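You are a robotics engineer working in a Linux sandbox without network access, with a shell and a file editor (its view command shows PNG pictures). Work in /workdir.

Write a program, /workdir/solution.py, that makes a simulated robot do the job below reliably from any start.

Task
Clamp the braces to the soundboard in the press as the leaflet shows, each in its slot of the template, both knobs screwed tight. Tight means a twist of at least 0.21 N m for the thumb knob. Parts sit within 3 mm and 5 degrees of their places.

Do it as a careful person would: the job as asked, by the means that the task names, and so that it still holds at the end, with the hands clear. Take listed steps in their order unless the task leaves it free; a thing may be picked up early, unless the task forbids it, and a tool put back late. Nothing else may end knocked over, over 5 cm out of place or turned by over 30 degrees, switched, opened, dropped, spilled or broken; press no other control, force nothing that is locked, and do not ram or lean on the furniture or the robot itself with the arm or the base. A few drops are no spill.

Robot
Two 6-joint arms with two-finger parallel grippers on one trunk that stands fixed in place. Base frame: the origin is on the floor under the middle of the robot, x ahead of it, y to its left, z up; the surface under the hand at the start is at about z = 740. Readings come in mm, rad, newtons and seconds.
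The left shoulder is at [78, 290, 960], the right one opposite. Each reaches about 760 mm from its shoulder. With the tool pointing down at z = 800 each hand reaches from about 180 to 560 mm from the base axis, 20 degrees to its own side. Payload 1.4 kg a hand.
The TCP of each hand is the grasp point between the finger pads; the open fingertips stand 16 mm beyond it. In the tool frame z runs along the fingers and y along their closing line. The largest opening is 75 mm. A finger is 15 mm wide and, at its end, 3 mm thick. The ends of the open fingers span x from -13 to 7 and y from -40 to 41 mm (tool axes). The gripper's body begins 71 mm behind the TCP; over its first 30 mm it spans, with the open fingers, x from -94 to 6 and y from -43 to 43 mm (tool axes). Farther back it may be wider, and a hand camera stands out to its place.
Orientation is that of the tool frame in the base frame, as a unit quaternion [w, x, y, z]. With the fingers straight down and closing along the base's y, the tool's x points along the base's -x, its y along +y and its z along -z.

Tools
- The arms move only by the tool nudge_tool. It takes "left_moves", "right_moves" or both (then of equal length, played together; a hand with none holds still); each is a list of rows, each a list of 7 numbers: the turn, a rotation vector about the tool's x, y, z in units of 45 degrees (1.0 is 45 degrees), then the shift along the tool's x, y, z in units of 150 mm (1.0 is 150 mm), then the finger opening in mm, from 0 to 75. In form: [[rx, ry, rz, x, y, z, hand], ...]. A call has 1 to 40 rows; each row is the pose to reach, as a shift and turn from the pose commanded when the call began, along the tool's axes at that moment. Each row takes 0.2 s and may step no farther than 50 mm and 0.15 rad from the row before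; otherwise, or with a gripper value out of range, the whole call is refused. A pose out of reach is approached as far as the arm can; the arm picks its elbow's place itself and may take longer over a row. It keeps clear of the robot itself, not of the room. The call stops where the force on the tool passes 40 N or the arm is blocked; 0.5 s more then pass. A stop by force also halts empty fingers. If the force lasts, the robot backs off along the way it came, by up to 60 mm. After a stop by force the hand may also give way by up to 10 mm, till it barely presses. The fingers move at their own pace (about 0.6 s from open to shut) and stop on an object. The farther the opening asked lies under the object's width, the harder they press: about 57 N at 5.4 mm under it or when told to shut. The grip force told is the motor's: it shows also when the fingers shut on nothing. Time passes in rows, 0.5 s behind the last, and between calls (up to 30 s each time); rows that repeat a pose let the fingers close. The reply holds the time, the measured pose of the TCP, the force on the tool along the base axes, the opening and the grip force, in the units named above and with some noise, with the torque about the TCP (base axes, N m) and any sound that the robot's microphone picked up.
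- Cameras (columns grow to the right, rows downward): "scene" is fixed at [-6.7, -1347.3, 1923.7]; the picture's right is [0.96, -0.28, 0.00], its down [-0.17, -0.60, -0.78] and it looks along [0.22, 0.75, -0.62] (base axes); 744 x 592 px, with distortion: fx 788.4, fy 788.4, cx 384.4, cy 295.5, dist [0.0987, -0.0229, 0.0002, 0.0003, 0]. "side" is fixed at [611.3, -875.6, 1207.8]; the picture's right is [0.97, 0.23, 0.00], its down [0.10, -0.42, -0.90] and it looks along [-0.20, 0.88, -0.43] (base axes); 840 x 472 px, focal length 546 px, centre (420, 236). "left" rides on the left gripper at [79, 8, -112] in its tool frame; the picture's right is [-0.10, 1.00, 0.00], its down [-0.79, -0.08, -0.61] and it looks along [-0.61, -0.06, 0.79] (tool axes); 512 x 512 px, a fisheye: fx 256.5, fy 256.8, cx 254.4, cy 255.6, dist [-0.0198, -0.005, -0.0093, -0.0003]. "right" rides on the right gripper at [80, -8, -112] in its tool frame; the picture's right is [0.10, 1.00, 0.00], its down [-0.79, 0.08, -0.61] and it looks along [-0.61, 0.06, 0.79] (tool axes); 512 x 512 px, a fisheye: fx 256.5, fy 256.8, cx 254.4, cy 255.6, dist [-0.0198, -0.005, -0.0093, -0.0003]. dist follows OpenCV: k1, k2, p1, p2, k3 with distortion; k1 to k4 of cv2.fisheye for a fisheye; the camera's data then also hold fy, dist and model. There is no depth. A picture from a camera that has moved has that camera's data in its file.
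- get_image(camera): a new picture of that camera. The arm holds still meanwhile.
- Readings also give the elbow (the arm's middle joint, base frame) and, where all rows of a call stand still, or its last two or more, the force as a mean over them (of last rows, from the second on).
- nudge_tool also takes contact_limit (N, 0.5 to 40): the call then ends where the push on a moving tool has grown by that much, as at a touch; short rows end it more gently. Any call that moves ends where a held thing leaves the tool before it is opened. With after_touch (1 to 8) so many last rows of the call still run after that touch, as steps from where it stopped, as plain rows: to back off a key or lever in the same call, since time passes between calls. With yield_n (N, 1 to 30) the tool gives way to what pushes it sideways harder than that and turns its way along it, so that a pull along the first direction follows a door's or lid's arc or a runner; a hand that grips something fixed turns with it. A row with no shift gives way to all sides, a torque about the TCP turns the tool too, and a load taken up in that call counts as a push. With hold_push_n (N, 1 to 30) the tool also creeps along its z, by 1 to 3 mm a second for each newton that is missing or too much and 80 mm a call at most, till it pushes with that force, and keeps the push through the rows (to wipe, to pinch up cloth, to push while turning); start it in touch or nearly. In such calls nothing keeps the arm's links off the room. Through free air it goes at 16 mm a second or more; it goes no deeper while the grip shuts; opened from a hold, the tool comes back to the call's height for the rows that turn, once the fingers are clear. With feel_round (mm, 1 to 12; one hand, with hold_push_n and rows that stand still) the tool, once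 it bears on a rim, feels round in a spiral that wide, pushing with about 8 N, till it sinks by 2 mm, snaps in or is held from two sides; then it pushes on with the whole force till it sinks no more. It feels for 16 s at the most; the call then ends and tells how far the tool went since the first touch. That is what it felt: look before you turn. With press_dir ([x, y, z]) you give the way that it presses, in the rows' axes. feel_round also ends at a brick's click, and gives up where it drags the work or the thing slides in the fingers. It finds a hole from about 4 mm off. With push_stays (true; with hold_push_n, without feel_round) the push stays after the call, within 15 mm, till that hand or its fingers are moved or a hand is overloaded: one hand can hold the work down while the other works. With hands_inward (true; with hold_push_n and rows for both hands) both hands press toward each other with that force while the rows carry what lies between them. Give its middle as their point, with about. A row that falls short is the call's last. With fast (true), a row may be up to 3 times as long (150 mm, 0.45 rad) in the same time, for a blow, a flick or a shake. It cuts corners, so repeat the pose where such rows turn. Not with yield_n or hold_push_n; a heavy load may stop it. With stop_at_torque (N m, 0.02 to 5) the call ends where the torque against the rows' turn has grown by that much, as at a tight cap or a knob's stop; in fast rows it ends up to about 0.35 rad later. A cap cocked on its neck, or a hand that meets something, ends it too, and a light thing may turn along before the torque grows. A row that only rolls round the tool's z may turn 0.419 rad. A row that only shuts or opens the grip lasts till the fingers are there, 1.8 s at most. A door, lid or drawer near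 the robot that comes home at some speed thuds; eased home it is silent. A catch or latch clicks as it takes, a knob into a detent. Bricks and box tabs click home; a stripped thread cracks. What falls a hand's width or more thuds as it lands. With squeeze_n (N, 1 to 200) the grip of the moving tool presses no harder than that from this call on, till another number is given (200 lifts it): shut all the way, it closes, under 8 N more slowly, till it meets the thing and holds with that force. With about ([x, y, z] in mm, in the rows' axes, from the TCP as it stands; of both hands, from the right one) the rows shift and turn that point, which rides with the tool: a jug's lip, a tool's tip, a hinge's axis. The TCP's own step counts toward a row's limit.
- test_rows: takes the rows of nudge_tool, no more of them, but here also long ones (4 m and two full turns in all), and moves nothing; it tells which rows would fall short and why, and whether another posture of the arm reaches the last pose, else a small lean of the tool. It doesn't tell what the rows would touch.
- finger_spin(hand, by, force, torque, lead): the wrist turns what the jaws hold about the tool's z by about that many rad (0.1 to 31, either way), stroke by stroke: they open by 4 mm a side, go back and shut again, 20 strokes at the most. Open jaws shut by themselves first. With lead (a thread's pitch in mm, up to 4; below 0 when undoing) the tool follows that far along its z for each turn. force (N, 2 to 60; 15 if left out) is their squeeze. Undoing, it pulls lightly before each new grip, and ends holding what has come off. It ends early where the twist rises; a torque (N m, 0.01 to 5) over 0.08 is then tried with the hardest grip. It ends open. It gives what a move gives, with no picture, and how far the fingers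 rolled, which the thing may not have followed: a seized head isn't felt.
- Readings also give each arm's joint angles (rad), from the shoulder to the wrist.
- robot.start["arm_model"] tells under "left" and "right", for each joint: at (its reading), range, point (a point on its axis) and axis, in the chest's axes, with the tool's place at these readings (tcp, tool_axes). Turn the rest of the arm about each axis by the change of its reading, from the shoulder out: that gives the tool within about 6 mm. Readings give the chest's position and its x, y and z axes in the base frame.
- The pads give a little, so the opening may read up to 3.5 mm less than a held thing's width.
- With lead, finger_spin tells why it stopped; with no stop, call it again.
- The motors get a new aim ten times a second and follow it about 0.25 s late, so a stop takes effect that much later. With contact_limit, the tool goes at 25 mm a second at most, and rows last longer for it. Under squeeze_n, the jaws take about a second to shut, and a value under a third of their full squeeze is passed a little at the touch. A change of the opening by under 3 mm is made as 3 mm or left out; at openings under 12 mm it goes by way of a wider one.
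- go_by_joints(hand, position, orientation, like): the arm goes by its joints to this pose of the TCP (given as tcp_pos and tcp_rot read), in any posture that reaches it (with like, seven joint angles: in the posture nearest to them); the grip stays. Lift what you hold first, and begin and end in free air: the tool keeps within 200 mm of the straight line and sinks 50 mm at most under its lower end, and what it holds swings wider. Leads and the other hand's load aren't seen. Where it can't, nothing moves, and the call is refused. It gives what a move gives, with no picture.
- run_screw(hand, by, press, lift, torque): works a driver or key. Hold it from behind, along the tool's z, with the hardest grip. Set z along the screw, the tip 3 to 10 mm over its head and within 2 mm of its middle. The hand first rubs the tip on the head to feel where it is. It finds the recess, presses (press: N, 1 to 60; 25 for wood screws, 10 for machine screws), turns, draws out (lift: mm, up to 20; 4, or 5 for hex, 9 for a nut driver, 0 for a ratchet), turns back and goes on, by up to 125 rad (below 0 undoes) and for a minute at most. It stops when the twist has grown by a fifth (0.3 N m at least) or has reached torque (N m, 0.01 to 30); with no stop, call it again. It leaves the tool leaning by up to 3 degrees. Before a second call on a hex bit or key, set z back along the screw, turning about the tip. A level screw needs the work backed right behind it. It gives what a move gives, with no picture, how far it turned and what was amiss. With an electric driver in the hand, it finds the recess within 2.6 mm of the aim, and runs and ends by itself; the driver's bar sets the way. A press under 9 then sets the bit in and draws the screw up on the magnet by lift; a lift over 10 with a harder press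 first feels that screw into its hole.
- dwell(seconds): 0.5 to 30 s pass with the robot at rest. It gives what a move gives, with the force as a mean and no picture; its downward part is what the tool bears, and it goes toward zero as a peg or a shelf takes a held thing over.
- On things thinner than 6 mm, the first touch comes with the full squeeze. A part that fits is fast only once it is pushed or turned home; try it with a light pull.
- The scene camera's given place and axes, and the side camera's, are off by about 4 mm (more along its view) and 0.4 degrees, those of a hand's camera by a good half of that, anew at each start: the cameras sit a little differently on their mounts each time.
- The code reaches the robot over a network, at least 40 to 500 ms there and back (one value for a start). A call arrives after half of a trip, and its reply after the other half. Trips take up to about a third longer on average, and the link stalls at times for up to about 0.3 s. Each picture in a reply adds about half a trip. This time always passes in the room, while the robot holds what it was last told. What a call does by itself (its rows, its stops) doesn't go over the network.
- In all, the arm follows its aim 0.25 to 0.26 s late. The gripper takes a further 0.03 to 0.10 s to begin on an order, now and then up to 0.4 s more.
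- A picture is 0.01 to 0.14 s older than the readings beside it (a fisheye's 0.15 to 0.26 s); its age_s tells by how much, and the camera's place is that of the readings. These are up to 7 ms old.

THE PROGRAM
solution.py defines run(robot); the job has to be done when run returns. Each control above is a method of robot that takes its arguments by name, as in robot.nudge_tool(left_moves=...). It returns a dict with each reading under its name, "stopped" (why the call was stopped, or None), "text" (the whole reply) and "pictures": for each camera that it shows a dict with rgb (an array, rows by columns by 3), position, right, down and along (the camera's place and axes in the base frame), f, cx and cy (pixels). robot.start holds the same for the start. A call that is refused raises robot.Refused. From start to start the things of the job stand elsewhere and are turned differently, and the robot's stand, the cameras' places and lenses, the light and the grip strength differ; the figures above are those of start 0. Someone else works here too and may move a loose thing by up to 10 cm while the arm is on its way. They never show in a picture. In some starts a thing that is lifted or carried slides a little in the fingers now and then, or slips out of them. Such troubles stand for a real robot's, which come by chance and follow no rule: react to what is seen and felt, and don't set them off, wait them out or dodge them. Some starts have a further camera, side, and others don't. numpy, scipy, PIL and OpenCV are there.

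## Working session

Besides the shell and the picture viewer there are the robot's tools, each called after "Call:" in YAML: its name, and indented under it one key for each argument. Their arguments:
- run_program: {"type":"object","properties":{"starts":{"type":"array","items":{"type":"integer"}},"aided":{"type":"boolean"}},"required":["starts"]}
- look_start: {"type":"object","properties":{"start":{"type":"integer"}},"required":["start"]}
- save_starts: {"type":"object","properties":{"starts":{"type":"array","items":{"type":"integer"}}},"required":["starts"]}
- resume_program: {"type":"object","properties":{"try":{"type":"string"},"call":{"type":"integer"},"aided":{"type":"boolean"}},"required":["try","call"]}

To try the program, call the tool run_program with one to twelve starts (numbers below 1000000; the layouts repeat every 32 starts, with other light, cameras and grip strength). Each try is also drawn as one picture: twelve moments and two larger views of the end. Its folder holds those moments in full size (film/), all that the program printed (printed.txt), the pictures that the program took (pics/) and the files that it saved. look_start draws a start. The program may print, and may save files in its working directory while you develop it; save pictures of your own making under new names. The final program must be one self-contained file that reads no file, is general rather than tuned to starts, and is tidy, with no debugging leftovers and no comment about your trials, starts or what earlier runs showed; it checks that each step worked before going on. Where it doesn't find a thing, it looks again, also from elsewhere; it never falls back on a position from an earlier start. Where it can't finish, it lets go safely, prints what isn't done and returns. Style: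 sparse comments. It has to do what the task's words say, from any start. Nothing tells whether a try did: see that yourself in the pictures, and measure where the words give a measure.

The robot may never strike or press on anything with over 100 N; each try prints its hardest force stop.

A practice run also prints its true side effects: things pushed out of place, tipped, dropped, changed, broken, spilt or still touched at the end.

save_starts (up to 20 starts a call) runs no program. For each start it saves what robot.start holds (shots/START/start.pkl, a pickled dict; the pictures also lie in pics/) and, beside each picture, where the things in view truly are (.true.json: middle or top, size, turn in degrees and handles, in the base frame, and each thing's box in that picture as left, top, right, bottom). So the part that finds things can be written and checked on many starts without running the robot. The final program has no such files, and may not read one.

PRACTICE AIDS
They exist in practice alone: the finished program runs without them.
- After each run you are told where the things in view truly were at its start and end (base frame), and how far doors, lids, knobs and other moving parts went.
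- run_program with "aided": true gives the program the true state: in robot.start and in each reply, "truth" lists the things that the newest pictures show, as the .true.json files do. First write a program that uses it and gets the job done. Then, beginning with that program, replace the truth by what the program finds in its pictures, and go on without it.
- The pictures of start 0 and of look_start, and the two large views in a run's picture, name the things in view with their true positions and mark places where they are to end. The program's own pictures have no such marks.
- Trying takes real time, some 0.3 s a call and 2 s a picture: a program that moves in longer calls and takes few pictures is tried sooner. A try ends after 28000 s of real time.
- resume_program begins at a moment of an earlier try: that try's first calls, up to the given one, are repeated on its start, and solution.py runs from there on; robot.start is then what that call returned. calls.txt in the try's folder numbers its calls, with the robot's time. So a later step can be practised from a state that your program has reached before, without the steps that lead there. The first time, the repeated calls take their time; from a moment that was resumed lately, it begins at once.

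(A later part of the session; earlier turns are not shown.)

View /workdir/v1.png

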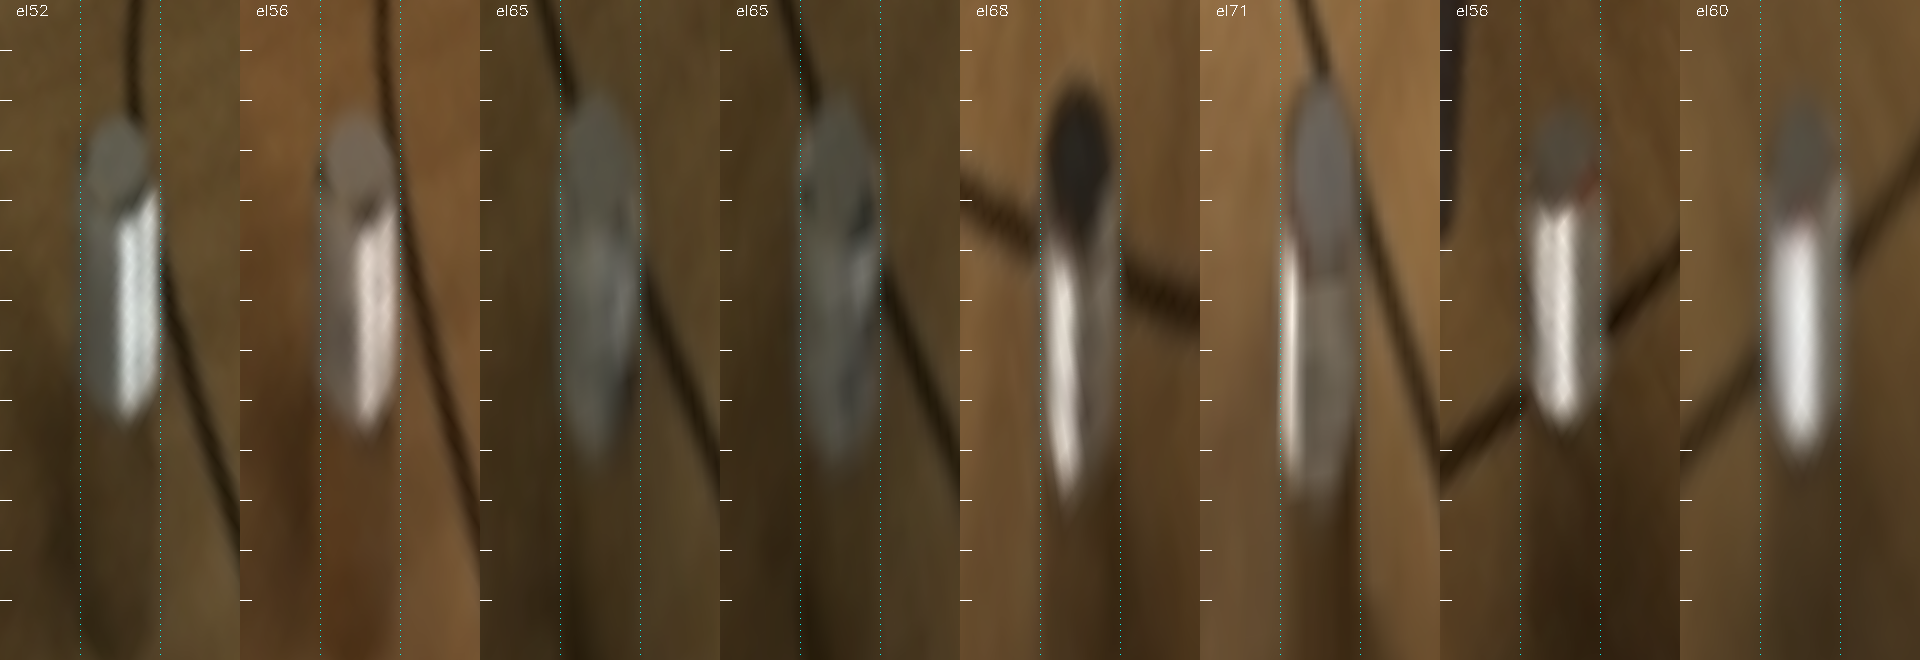

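```bash
cd /workdir; ls; ls dev runs; cat dev/kin.py; cat dev/explore_base.py
```

```text
dev
lib.py
pics
runs
shots
solution.py
start0
summ.py
t1.py
t2.py
t3.py
t4.py
t5.py
t6.py
v1.png
v2.png
v3.png
dev:
armdata.pkl
d.py
ex1.py
ex2.py
ex3.py
explore_base.py
kin.py
masks75.pkl
mount.pkl
parts_ba.pkl
plot.py
press_ba.pkl
vis.py

runs:
003_start2
004_start2
004_start23
005_start23
import numpy as np
from scipy.spatial.transform import Rotation as Ro

BASE = {'left': np.array([60., 300., 960.]), 'right': np.array([60., -300., 960.])}
L1, L2, L3 = 264.0, float(np.hypot(245, 60)), 74.0
ELB = float(np.arctan2(60, 245))
TOOL = np.array([44.0, 0.0, 166.3])
QMIN = np.array([-2.583, -1.536, 0.035, -1.536, 0.035, -2.059])
QMAX = np.array([3.019, 2.059, 3.054, 1.536, 3.107, 2.059])
DOWN = np.diag([-1., 1., -1.])


def rot(v):
    return Ro.from_rotvec(np.array(v, float)).as_matrix()


def rvec(R):
    return Ro.from_matrix(R).as_rotvec()


def rx(a):
    c, s = np.cos(a), np.sin(a)
    return np.array([[1, 0, 0], [0, c, -s], [0, s, c]])


def ry(a):
    c, s = np.cos(a), np.sin(a)
    return np.array([[c, 0, s], [0, 1, 0], [-s, 0, c]])


def rz(a):
    c, s = np.cos(a), np.sin(a)
    return np.array([[c, -s, 0], [s, c, 0], [0, 0, 1]])


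def pose(R=None, p=(0, 0, 0)):
    T = np.eye(4)
    if R is not None:
        T[:3, :3] = R
    T[:3, 3] = p
    return T


def inv(T):
    return pose(T[:3, :3].T, -T[:3, :3].T @ T[:3, 3])


def chain(hand, q):
    """Tool pose, joint points and joint axes for six joint angles."""
    s = -1 if hand == 'left' else 1
    R = rz(s * q[0])
    p0 = BASE[hand]
    p1 = p0 + R @ [20, 0, 0]
    y = R[:, 1]
    R = R @ ry(q[1])
    p2 = p1 + R @ [0, 0, L1]
    R = R @ ry(q[2] - np.pi / 2)
    p3 = p2 + R @ [245, 0, 60]
    R = R @ ry(q[3] - np.pi / 2)
    p4 = p3 + R @ [0, 0, -L3]
    a4 = -s * R[:, 0]
    R = R @ rx(-s * (q[4] - np.pi / 2))
    a5 = -s * R[:, 2]
    R = R @ rz(-s * q[5]) @ DOWN
    return pose(R, p4 + R @ TOOL), np.array([p0, p1, p2, p3, p4, p4]), np.array([[0, 0, s], y, y, y, a4, a5])


def ik(hand, T):
    """Joint angles for a tool pose and the spare stretch of the arm in mm."""
    s = -1 if hand == 'left' else 1
    w = T[:3, 3] - T[:3, :3] @ TOOL - BASE[hand]
    a = np.arctan2(w[1], w[0])
    M = rz(-a) @ T[:3, :3] @ DOWN
    pitch = np.arctan2(M[0, 2], M[2, 2])
    roll = -np.arcsin(np.clip(M[1, 2], -1, 1))
    spin = np.arctan2(M[1, 0], M[1, 1])
    u = np.hypot(w[0], w[1]) - 20 + L3 * np.sin(pitch)
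    v = w[2] + L3 * np.cos(pitch)
    d = np.hypot(u, v)
    bend = np.arccos(np.clip((d * d - L1 * L1 - L2 * L2) / (2 * L1 * L2), -1, 1))
    q1 = np.arctan2(u, v) - np.arctan2(L2 * np.sin(bend), L1 + L2 * np.cos(bend))
    q2 = bend + ELB
    q = np.array([s * a, q1, q2, pitch + np.pi - q1 - q2, np.pi / 2 - s * roll, -s * spin])
    return q, L1 + L2 - d
import pickle
np.set_printoptions(precision=2, suppress=True, linewidth=170)


def quat_R(q):
    return Ro.from_quat([q[1], q[2], q[3], q[0]]).as_matrix()


def tool_R(yaw=0.0, tilt=0.0, toward=0.0):
    """Fingers down, turned by yaw, then leaning out by tilt toward a bearing (degrees)."""
    y, t, b = np.radians([yaw, tilt, toward])
    return rot(np.array([np.sin(b), -np.cos(b), 0]) * t) @ rz(y) @ DOWN


class Rig:
    def __init__(s, robot):
        s.r = robot
        s.last = robot.start
        s.cmd = {h: s.read(h) for h in BASE}
        s.w = {h: 75.0 for h in BASE}
        s.log = []

    def read(s, h):
        return pose(quat_R(s.last[h + '_tcp_rot']), s.last[h + '_tcp_pos'])

    def q(s, h):
        return np.array(s.last[h + '_joint angles'])[[0, 1, 3, 4, 5, 6]]

    def note(s, tag, res):
        s.last = {**s.last, **res}
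        s.log.append((tag, {k: v for k, v in res.items()}, {h: s.cmd[h].copy() for h in BASE}))

    def path(s, h, Ts, w=None, **kw):
        if w is not None:
            s.w[h] = w
        C = s.cmd[h]
        rows = []
        for T in Ts:
            D = inv(C) @ T
            rows.append([*(rvec(D[:3, :3]) / (np.pi / 4)), *(D[:3, 3] / 150), s.w[h]])
        res = s.r.nudge_tool(**{h + '_moves': [[float(v) for v in r] for r in rows]}, **kw)
        s.cmd[h] = Ts[-1]
        s.note('move', res)
        if res['stopped']:
            print('STOP', res['stopped'])
        return res

    def go(s, h, T, w=None, step=40, hold=0, **kw):
        C = s.cmd[h]
        v = rvec(T[:3, :3] @ C[:3, :3].T)
        n = int(max(1, np.ceil(np.linalg.norm(T[:3, 3] - C[:3, 3]) / step), np.ceil(np.linalg.norm(v) / .13)))
        Ts = [pose(rot(v * k / n) @ C[:3, :3], C[:3, 3] + (T[:3, 3] - C[:3, 3]) * k / n) for k in range(1, n + 1)]
        return s.path(h, Ts + [T] * hold, w, **kw)

    def snap(s, cam, tag=''):
        res = s.r.get_image(camera=cam)
        s.note('pic:' + cam + ':' + tag, res)
        return res['pictures'][cam]

    def show(s, h):
        R = s.read(h)
        C = s.cmd[h]
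        print(h, 'cmd', C[:3, 3], 'err', R[:3, 3] - C[:3, 3], np.degrees(rvec(R[:3, :3] @ C[:3, :3].T)), 'dq', np.degrees(s.q(h) - ik(h, C)[0]), 'F', s.last[h + '_force'], 't', s.last['t'])

    def save(s):
        pickle.dump(s.log, open('log.pkl', 'wb'))

    def goq(s, h, q, w=None, hold=0, slow=1.0, **kw):
        q0 = ik(h, s.cmd[h])[0]
        n = 1
        while True:
            Ts = [chain(h, q0 + (q - q0) * k / n)[0] for k in range(n + 1)]
            if all(np.linalg.norm(a[:3, 3] - b[:3, 3]) < 45 / slow and np.linalg.norm(rvec(a[:3, :3].T @ b[:3, :3])) < .14 / slow for a, b in zip(Ts, Ts[1:])):
                break
            n += 1
        return s.path(h, Ts[1:] + [Ts[-1]] * hold, w, **kw)


def reachable(h, T, m=0.06, spare=8):
    q, sp = ik(h, T)
    return sp > spare and (q > QMIN + m).all() and (q < QMAX - m).all()
```

```bash
cd /workdir; cat dev/vis.py; cat dev/d.py
```

```text
import cv2


def unit(v):
    v = np.asarray(v, float)
    return v / np.linalg.norm(v, axis=-1, keepdims=True)


def apply(T, P):
    return np.asarray(P, float) @ T[:3, :3].T + T[:3, 3]


def twist(x):
    return pose(rot(x[:3]), x[3:6])


def untwist(T):
    return np.r_[rvec(T[:3, :3]), T[:3, 3]]


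class Picture:
    """One camera picture with its lens model."""

    def __init__(self, pic):
        self.img = np.ascontiguousarray(pic['rgb'], np.float32)
        self.f = np.array([pic['f'], pic.get('fy', pic['f'])], float)
        self.c = np.array([pic['cx'], pic['cy']], float)
        self.k = np.array(pic['dist'], float) if pic.get('dist') is not None else np.zeros(5)
        self.fish = pic.get('model') == 'fisheye'
        axes = np.array([pic['right'], pic['down'], pic['along']], float).T
        self.told = pose(Ro.from_matrix(axes).as_matrix(), pic['position'])
        self.T = self.told
        self.free = np.ones(self.img.shape[:2], np.uint8)

    def lens(self, P):
        k = self.k
        r = np.hypot(P[:, 0], P[:, 1]) + 1e-9
        if self.fish:
            t = np.arctan2(r, P[:, 2])
            u = np.minimum(t, 1.3) ** 2
            s = t * (1 + u * (k[0] + u * (k[1] + u * (k[2] + u * k[3])))) / r
        else:
            z = np.maximum(P[:, 2], 1.0)
            u = np.minimum((r / z) ** 2, 1.5)
            s = (1 + u * (k[0] + u * k[1])) / z
        return P[:, :2] * s[:, None] * self.f + self.c

    def project(self, P):
        return self.lens(apply(inv(self.T), np.reshape(P, (-1, 3))))

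    def rays(self, uv):
        d = (np.reshape(uv, (-1, 2)) - self.c) / self.f
        r = np.hypot(d[:, 0], d[:, 1]) + 1e-9
        t, k = r.copy(), self.k
        for _ in range(6):
            u = np.minimum(t, 1.3) ** 2
            t = r / (1 + u * (k[0] + u * (k[1] + (u * (k[2] + u * k[3]) if self.fish else 0))))
        if not self.fish:
            t = np.arctan(t)
        return np.c_[d * (np.sin(t) / r)[:, None], np.cos(t)]

    def on_plane(self, uv, z):
        d = self.rays(uv) @ self.T[:3, :3].T
        return self.T[:3, 3] + d * ((z - self.T[2, 3]) / np.minimum(d[:, 2], -1e-3))[:, None]

    def sample(self, uv, img=None, mode=cv2.INTER_LINEAR):
        uv = np.asarray(uv, np.float32)
        return cv2.remap(self.img if img is None else img, uv[..., 0], uv[..., 1], mode, borderMode=cv2.BORDER_CONSTANT)

    def ortho(self, T, xs, ys, img=None):
        X, Y = np.meshgrid(xs, ys)
        uv = self.project(apply(T, np.c_[X.ravel(), Y.ravel(), np.zeros(X.size)]))
        return self.sample(uv.reshape(*X.shape, 2), img)


def resample(poly, step, closed=True, gap=0.0):
    """Points along a polyline with their tangents, kept a gap away from its corners."""
    poly = np.asarray(poly, float)
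    a, b = (poly, np.roll(poly, -1, 0)) if closed else (poly[:-1], poly[1:])
    seg = np.linalg.norm(b - a, axis=1)
    a, b, seg = a[seg > 1e-6], b[seg > 1e-6], seg[seg > 1e-6]
    tan = (b - a) / seg[:, None]
    ends = np.r_[0, np.cumsum(seg)]
    s = (np.arange(max(1, round(ends[-1] / step))) + .5) * ends[-1] / max(1, round(ends[-1] / step))
    sharp = ends[:-1][(tan * np.roll(tan, 1, 0)).sum(1) < .8]
    if gap and len(sharp):
        s = s[np.abs(s[:, None] - np.r_[sharp, sharp + ends[-1]]).min(1) > gap]
    i = np.searchsorted(ends, s) - 1
    return a[i] + tan[i] * (s - ends[i])[:, None], tan[i]


def find_edges(pic, uv, n, w, line, reach):
    """Offset along n (px) and strength of the best colour step, or dark line, near each pixel."""
    s = np.arange(-reach - 1.5, reach + 1.6, 0.5)
    t = n[:, ::-1] * [1, -1]
    grid = uv[:, None] + s[None, :, None] * n[:, None]
    prof = sum(pic.sample(grid + k * t[:, None]) for k in (-1.2, 0, 1.2)) / 3
    v = np.einsum('nsc,nc->ns', prof, w)
    v = v[:, :-2] * .25 + v[:, 1:-1] * .5 + v[:, 2:] * .25
    score = np.where(line[:, None], (v[:, :-4] + v[:, 4:]) - 2 * v[:, 2:-2], (v[:, :-4] - v[:, 4:]) * .5 + (v[:, 1:-3] - v[:, 3:-1]) * .5)
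    s = s[3:-3]
    ok = pic.sample(grid[:, 3:-3], pic.free, cv2.INTER_NEAREST) > 0
    peak = np.zeros_like(ok)
    peak[:, 1:-1] = (score[:, 1:-1] >= score[:, :-2]) & (score[:, 1:-1] > score[:, 2:]) & ok[:, :-2] & ok[:, 2:]
    rank = np.where(peak, score, 0) * np.exp(-.5 * (s / (reach * .7)) ** 2)
    j = np.clip(rank.argmax(1), 1, len(s) - 2)
    i = np.arange(len(uv))
    a, b, c = score[i, j - 1], score[i, j], score[i, j + 1]
    off = s[j] + .25 * np.clip((a - c) / np.minimum(a - 2 * b + c, -1e-6), -1, 1)
    return off, np.where(peak[i, j], b, 0), ok[:, len(s) // 2]


class Edges:
    """Sample points on a body's edges: place, tangent, the two faces' normals, colour step and kind."""
    OUTLINE, MARK, LINE = 0, 1, 2

    def __init__(self, P, T, N1, N2, w, kind):
        n = len(P)
        self.P, self.T, self.N1, self.N2, self.w = (np.broadcast_to(np.asarray(a, float), (n, 3)).copy() for a in (P, T, N1, N2, w))
        self.kind = np.broadcast_to(kind, n).copy()

    def parts(self):
        return self.P, self.T, self.N1, self.N2, self.w, self.kind

    def __add__(self, other):
        return Edges(*(np.concatenate(ab) for ab in zip(self.parts(), other.parts())))

    def __getitem__(self, keep):
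        return Edges(*(a[keep] for a in self.parts()))


def ring(poly, z, w, kind, step=3.0, up=1.0, gap=1.0):
    """Edges along a level polygon that has its matter on the left."""
    p, t = resample(poly, step, gap=gap)
    zero = np.zeros(len(p))
    return Edges(np.c_[p, zero + z], np.c_[t, zero], (0, 0, up), np.c_[t[:, 1], -t[:, 0], zero], w, kind)


def prism(poly, z0, z1, w, step=3.0):
    return ring(poly, z1, w, Edges.OUTLINE, step) + ring(poly, z0, w, Edges.OUTLINE, step, -1.0)


def rect(a, b, x=0.0, y=0.0, turn=0.0):
    return np.array([[-a, -b], [a, -b], [a, b], [-a, b]]) / 2 @ rz(turn)[:2, :2].T + [x, y]


def circle(r, x=0.0, y=0.0, n=48):
    a = np.arange(n) * 2 * np.pi / n
    return np.c_[x + r * np.cos(a), y + r * np.sin(a)]


def locate(pic, E, C):
    """Pixels, outward normals and pose derivatives of the edges that face a camera in whose frame the body lies at C."""
    eye = inv(C)[:3, 3] - E.P
    f1, f2 = (eye * E.N1).sum(1) > 0, (eye * E.N2).sum(1) > 0
    X = apply(C, E.P)
    uv = pic.lens(X)
    h, w = pic.free.shape
    seen = np.where(E.kind == Edges.OUTLINE, f1 != f2, f1) & (X[:, 2] > 15) & (uv.min(1) > 2) & (uv[:, 0] < w - 3) & (uv[:, 1] < h - 3)
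    idx = np.flatnonzero(seen)
    X, uv = X[idx], uv[idx]
    D = np.stack([(pic.lens(X + e) - uv) / .01 for e in np.eye(3) * .01], 2) @ C[:3, :3]
    t = np.einsum('nij,nj->ni', D, E.T[idx])
    n = unit(t[:, ::-1] * [1, -1] + 1e-12)
    g = np.einsum('ni,nij->nj', n, D)
    out = E.N2[idx] + E.N1[idx] * (E.kind[idx] == Edges.OUTLINE)[:, None]
    sign = np.where((g * out).sum(1) < 0, -1.0, 1.0)[:, None]
    g = g * sign
    return idx, uv, n * sign, np.c_[np.cross(E.P[idx], g), g], np.linalg.norm(t, axis=1)


def measure(pic, E, C, reach, least=3.0):
    idx, uv, n, J, scale = locate(pic, E, C)
    if not len(idx):
        return idx, np.zeros(0), np.zeros((0, 6)), np.zeros(0, bool), uv, n
    off, strength, free = find_edges(pic, uv, n, E.w[idx], E.kind[idx] == Edges.LINE, reach)
    return idx[free], off[free], J[free], strength[free] > least, uv[free], n[free]


def fit(pic, E, C, prior, reaches=(12, 6, 3, 2), C0=None):
    """Refines a body's pose in the camera's frame; prior is the information on a twist in the body's frame."""
    C0 = C if C0 is None else C0
    for reach in reaches:
        idx, off, J, found, _, _ = measure(pic, E, C, reach)
        x0, x = untwist(inv(C0) @ C), np.zeros(6)
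        for soft in (reach * .6, reach * .3, reach * .2, max(reach * .12, .4)):
            r = off - J @ x
            wt = found / (1 + (r / soft) ** 2) ** 2 / max(soft, 1.0) ** 2
            H = (J.T * wt) @ J
            x = np.linalg.solve(H + prior, (J.T * wt) @ off - prior @ x0)
        C = C @ twist(x)
    good = found & (np.abs(off - J @ x) < 1.0)
    return C, H, int(good.sum()), len(good)


def eared(a, b, r, tip, half, rt=0.01):
    """Outline of a plate with round corners and an ear at each end."""
    t = np.linspace(0, np.pi / 2, 7)
    arc = np.c_[np.cos(t), np.sin(t)]
    q = np.vstack([[tip - rt, half - rt] + rt * arc, [a, half], [a - r, b - r] + r * arc])
    top = np.vstack([q, q[::-1] * [-1, 1]])
    return np.vstack([top, -top])


def block(a, b, z0, z1, w, step=3.0, x=0.0):
    """All twelve edges of an upright box."""
    edges = prism(rect(a, b, x), z0, z1, w, step)
    z = np.linspace(z0 + 1.5, z1 - 1.5, max(2, round((z1 - z0) / step)))
    for sx, sy in ((1, 1), (1, -1), (-1, 1), (-1, -1)):
        edges += Edges(np.c_[z * 0 + x + sx * a / 2, z * 0 + sy * b / 2, z], (0, 0, 1), (sx, 0, 0), (0, sy, 0), w, Edges.OUTLINE)
    return edges
import os,pickle,glob,json
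_here=os.path.dirname(os.path.abspath(__file__))
exec(open(_here+'/kin.py').read()); exec(open(_here+'/vis.py').read()); exec(open(_here+'/plot.py').read())
np.set_printoptions(precision=2,suppress=True,linewidth=170)
def quat_R(q): return Ro.from_quat([q[1],q[2],q[3],q[0]]).as_matrix()
def load(run):
    L=pickle.load(open(f'/workdir/runs/{run}/log.pkl','rb')); out=[]; last=None
    for t,r,c in L:
        if t.startswith('pic'):
            cam=t.split(':')[1]; p=Picture(r['pictures'][cam]); p.cam=cam; p.read=last; p.cmd=c; p.truth=r.get('truth'); out.append(p)
        elif 'left_tcp_pos' in r: last=r
    return out
def grid(ims,cols,out,size=None):
    ims=[np.clip(i,0,255).astype(np.uint8) for i in ims]
    if size: ims=[cv2.resize(i,size,interpolation=cv2.INTER_AREA if size[0]<i.shape[1] else cv2.INTER_CUBIC) for i in ims]
    h,w=ims[0].shape[:2]; rows=(len(ims)+cols-1)//cols
    W=np.zeros((rows*h,cols*w,3),np.uint8)
    for k,i in enumerate(ims): W[(k//cols)*h:(k//cols+1)*h,(k%cols)*w:(k%cols+1)*w]=i
    cv2.imwrite(out,W[...,::-1])
def draw(pic,items,k=2,reach=2):
    im=cv2.resize(np.clip(pic.img,0,255).astype(np.uint8),None,fx=k,fy=k,interpolation=cv2.INTER_CUBIC)
    for E,C in items:
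        idx,off,J,found,uv,n=measure(pic,E,C,reach)
        for p,o,f in zip(uv,off,found):
            cv2.circle(im,tuple(int(round(v*4)) for v in (p+.5)*k-.5),4,(0,255,0) if f and abs(o)<1 else (255,0,255),-1,cv2.LINE_AA,2)
    return im
def cam_prior(C,srot=.1,spos=15):
    A=adjoint(C); return A.T@np.diag([srot**-2]*3+[spos**-2]*3)@A
def adjoint(T):
    R,p=T[:3,:3],T[:3,3]; A=np.zeros((6,6)); A[:3,:3]=A[3:,3:]=R; A[3:,:3]=np.cross(p,R.T).T; return A
def bundle(build,par,free,obs,iters=(4,3,2,2),verbose=True):
    # obs: list of [pic, C]
    for reach in iters:
        E=build(par); dP=[]
        for k in free:
            p=dict(par); p[k]+=1e-3; E2=build(p)
            if len(E2.P)!=len(E.P): p[k]-=2e-3; E2=build(p); dP.append((E.P-E2.P)/1e-3)
            else: dP.append((E2.P-E.P)/1e-3)
        dP=np.stack(dP,2); H=np.eye(len(free))*1e-2; b=np.zeros(len(free)); rs=[]
        for o in obs:
            pic=o[0]
            o[1]=fit(pic,E,o[1],cam_prior(o[1]),(reach,2))[0]
            idx,off,J,found,uv,n=measure(pic,E,o[1],reach)
            S=np.einsum('ni,nik->nk',J[:,3:],dP[idx]); wt=found/(1+(off/(reach*.3))**2)**2
            Hp=(J.T*wt)@J+cam_prior(o[1]); B=(J.T*wt)@S
            H+=(S.T*wt)@S-B.T@np.linalg.solve(Hp,B); b+=(S.T*wt)@off-B.T@np.linalg.solve(Hp,(J.T*wt)@off)
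            rs.append(off[found])
        x=np.linalg.solve(H,b)
        for k,v in zip(free,x): par[k]+=v
        if verbose: print('reach',reach,'mad',np.median(np.abs(np.concatenate(rs))).round(3),'step',np.abs(x).max().round(2))
    sd=np.sqrt(np.diag(np.linalg.inv(H)))*.25
    print({k:(round(float(par[k]),2),round(float(s),2)) for k,s in zip(free,sd)})
    return par
from scipy.interpolate import CubicSpline
def bout(radii,n=180):
    r=np.r_[radii,radii[-2::-1]]; a=np.linspace(0,2*np.pi,n,endpoint=False)
    return CubicSpline(np.linspace(0,2*np.pi,len(r)),r,bc_type='periodic')(a)[:,None]*np.c_[np.cos(a),np.sin(a)]
```

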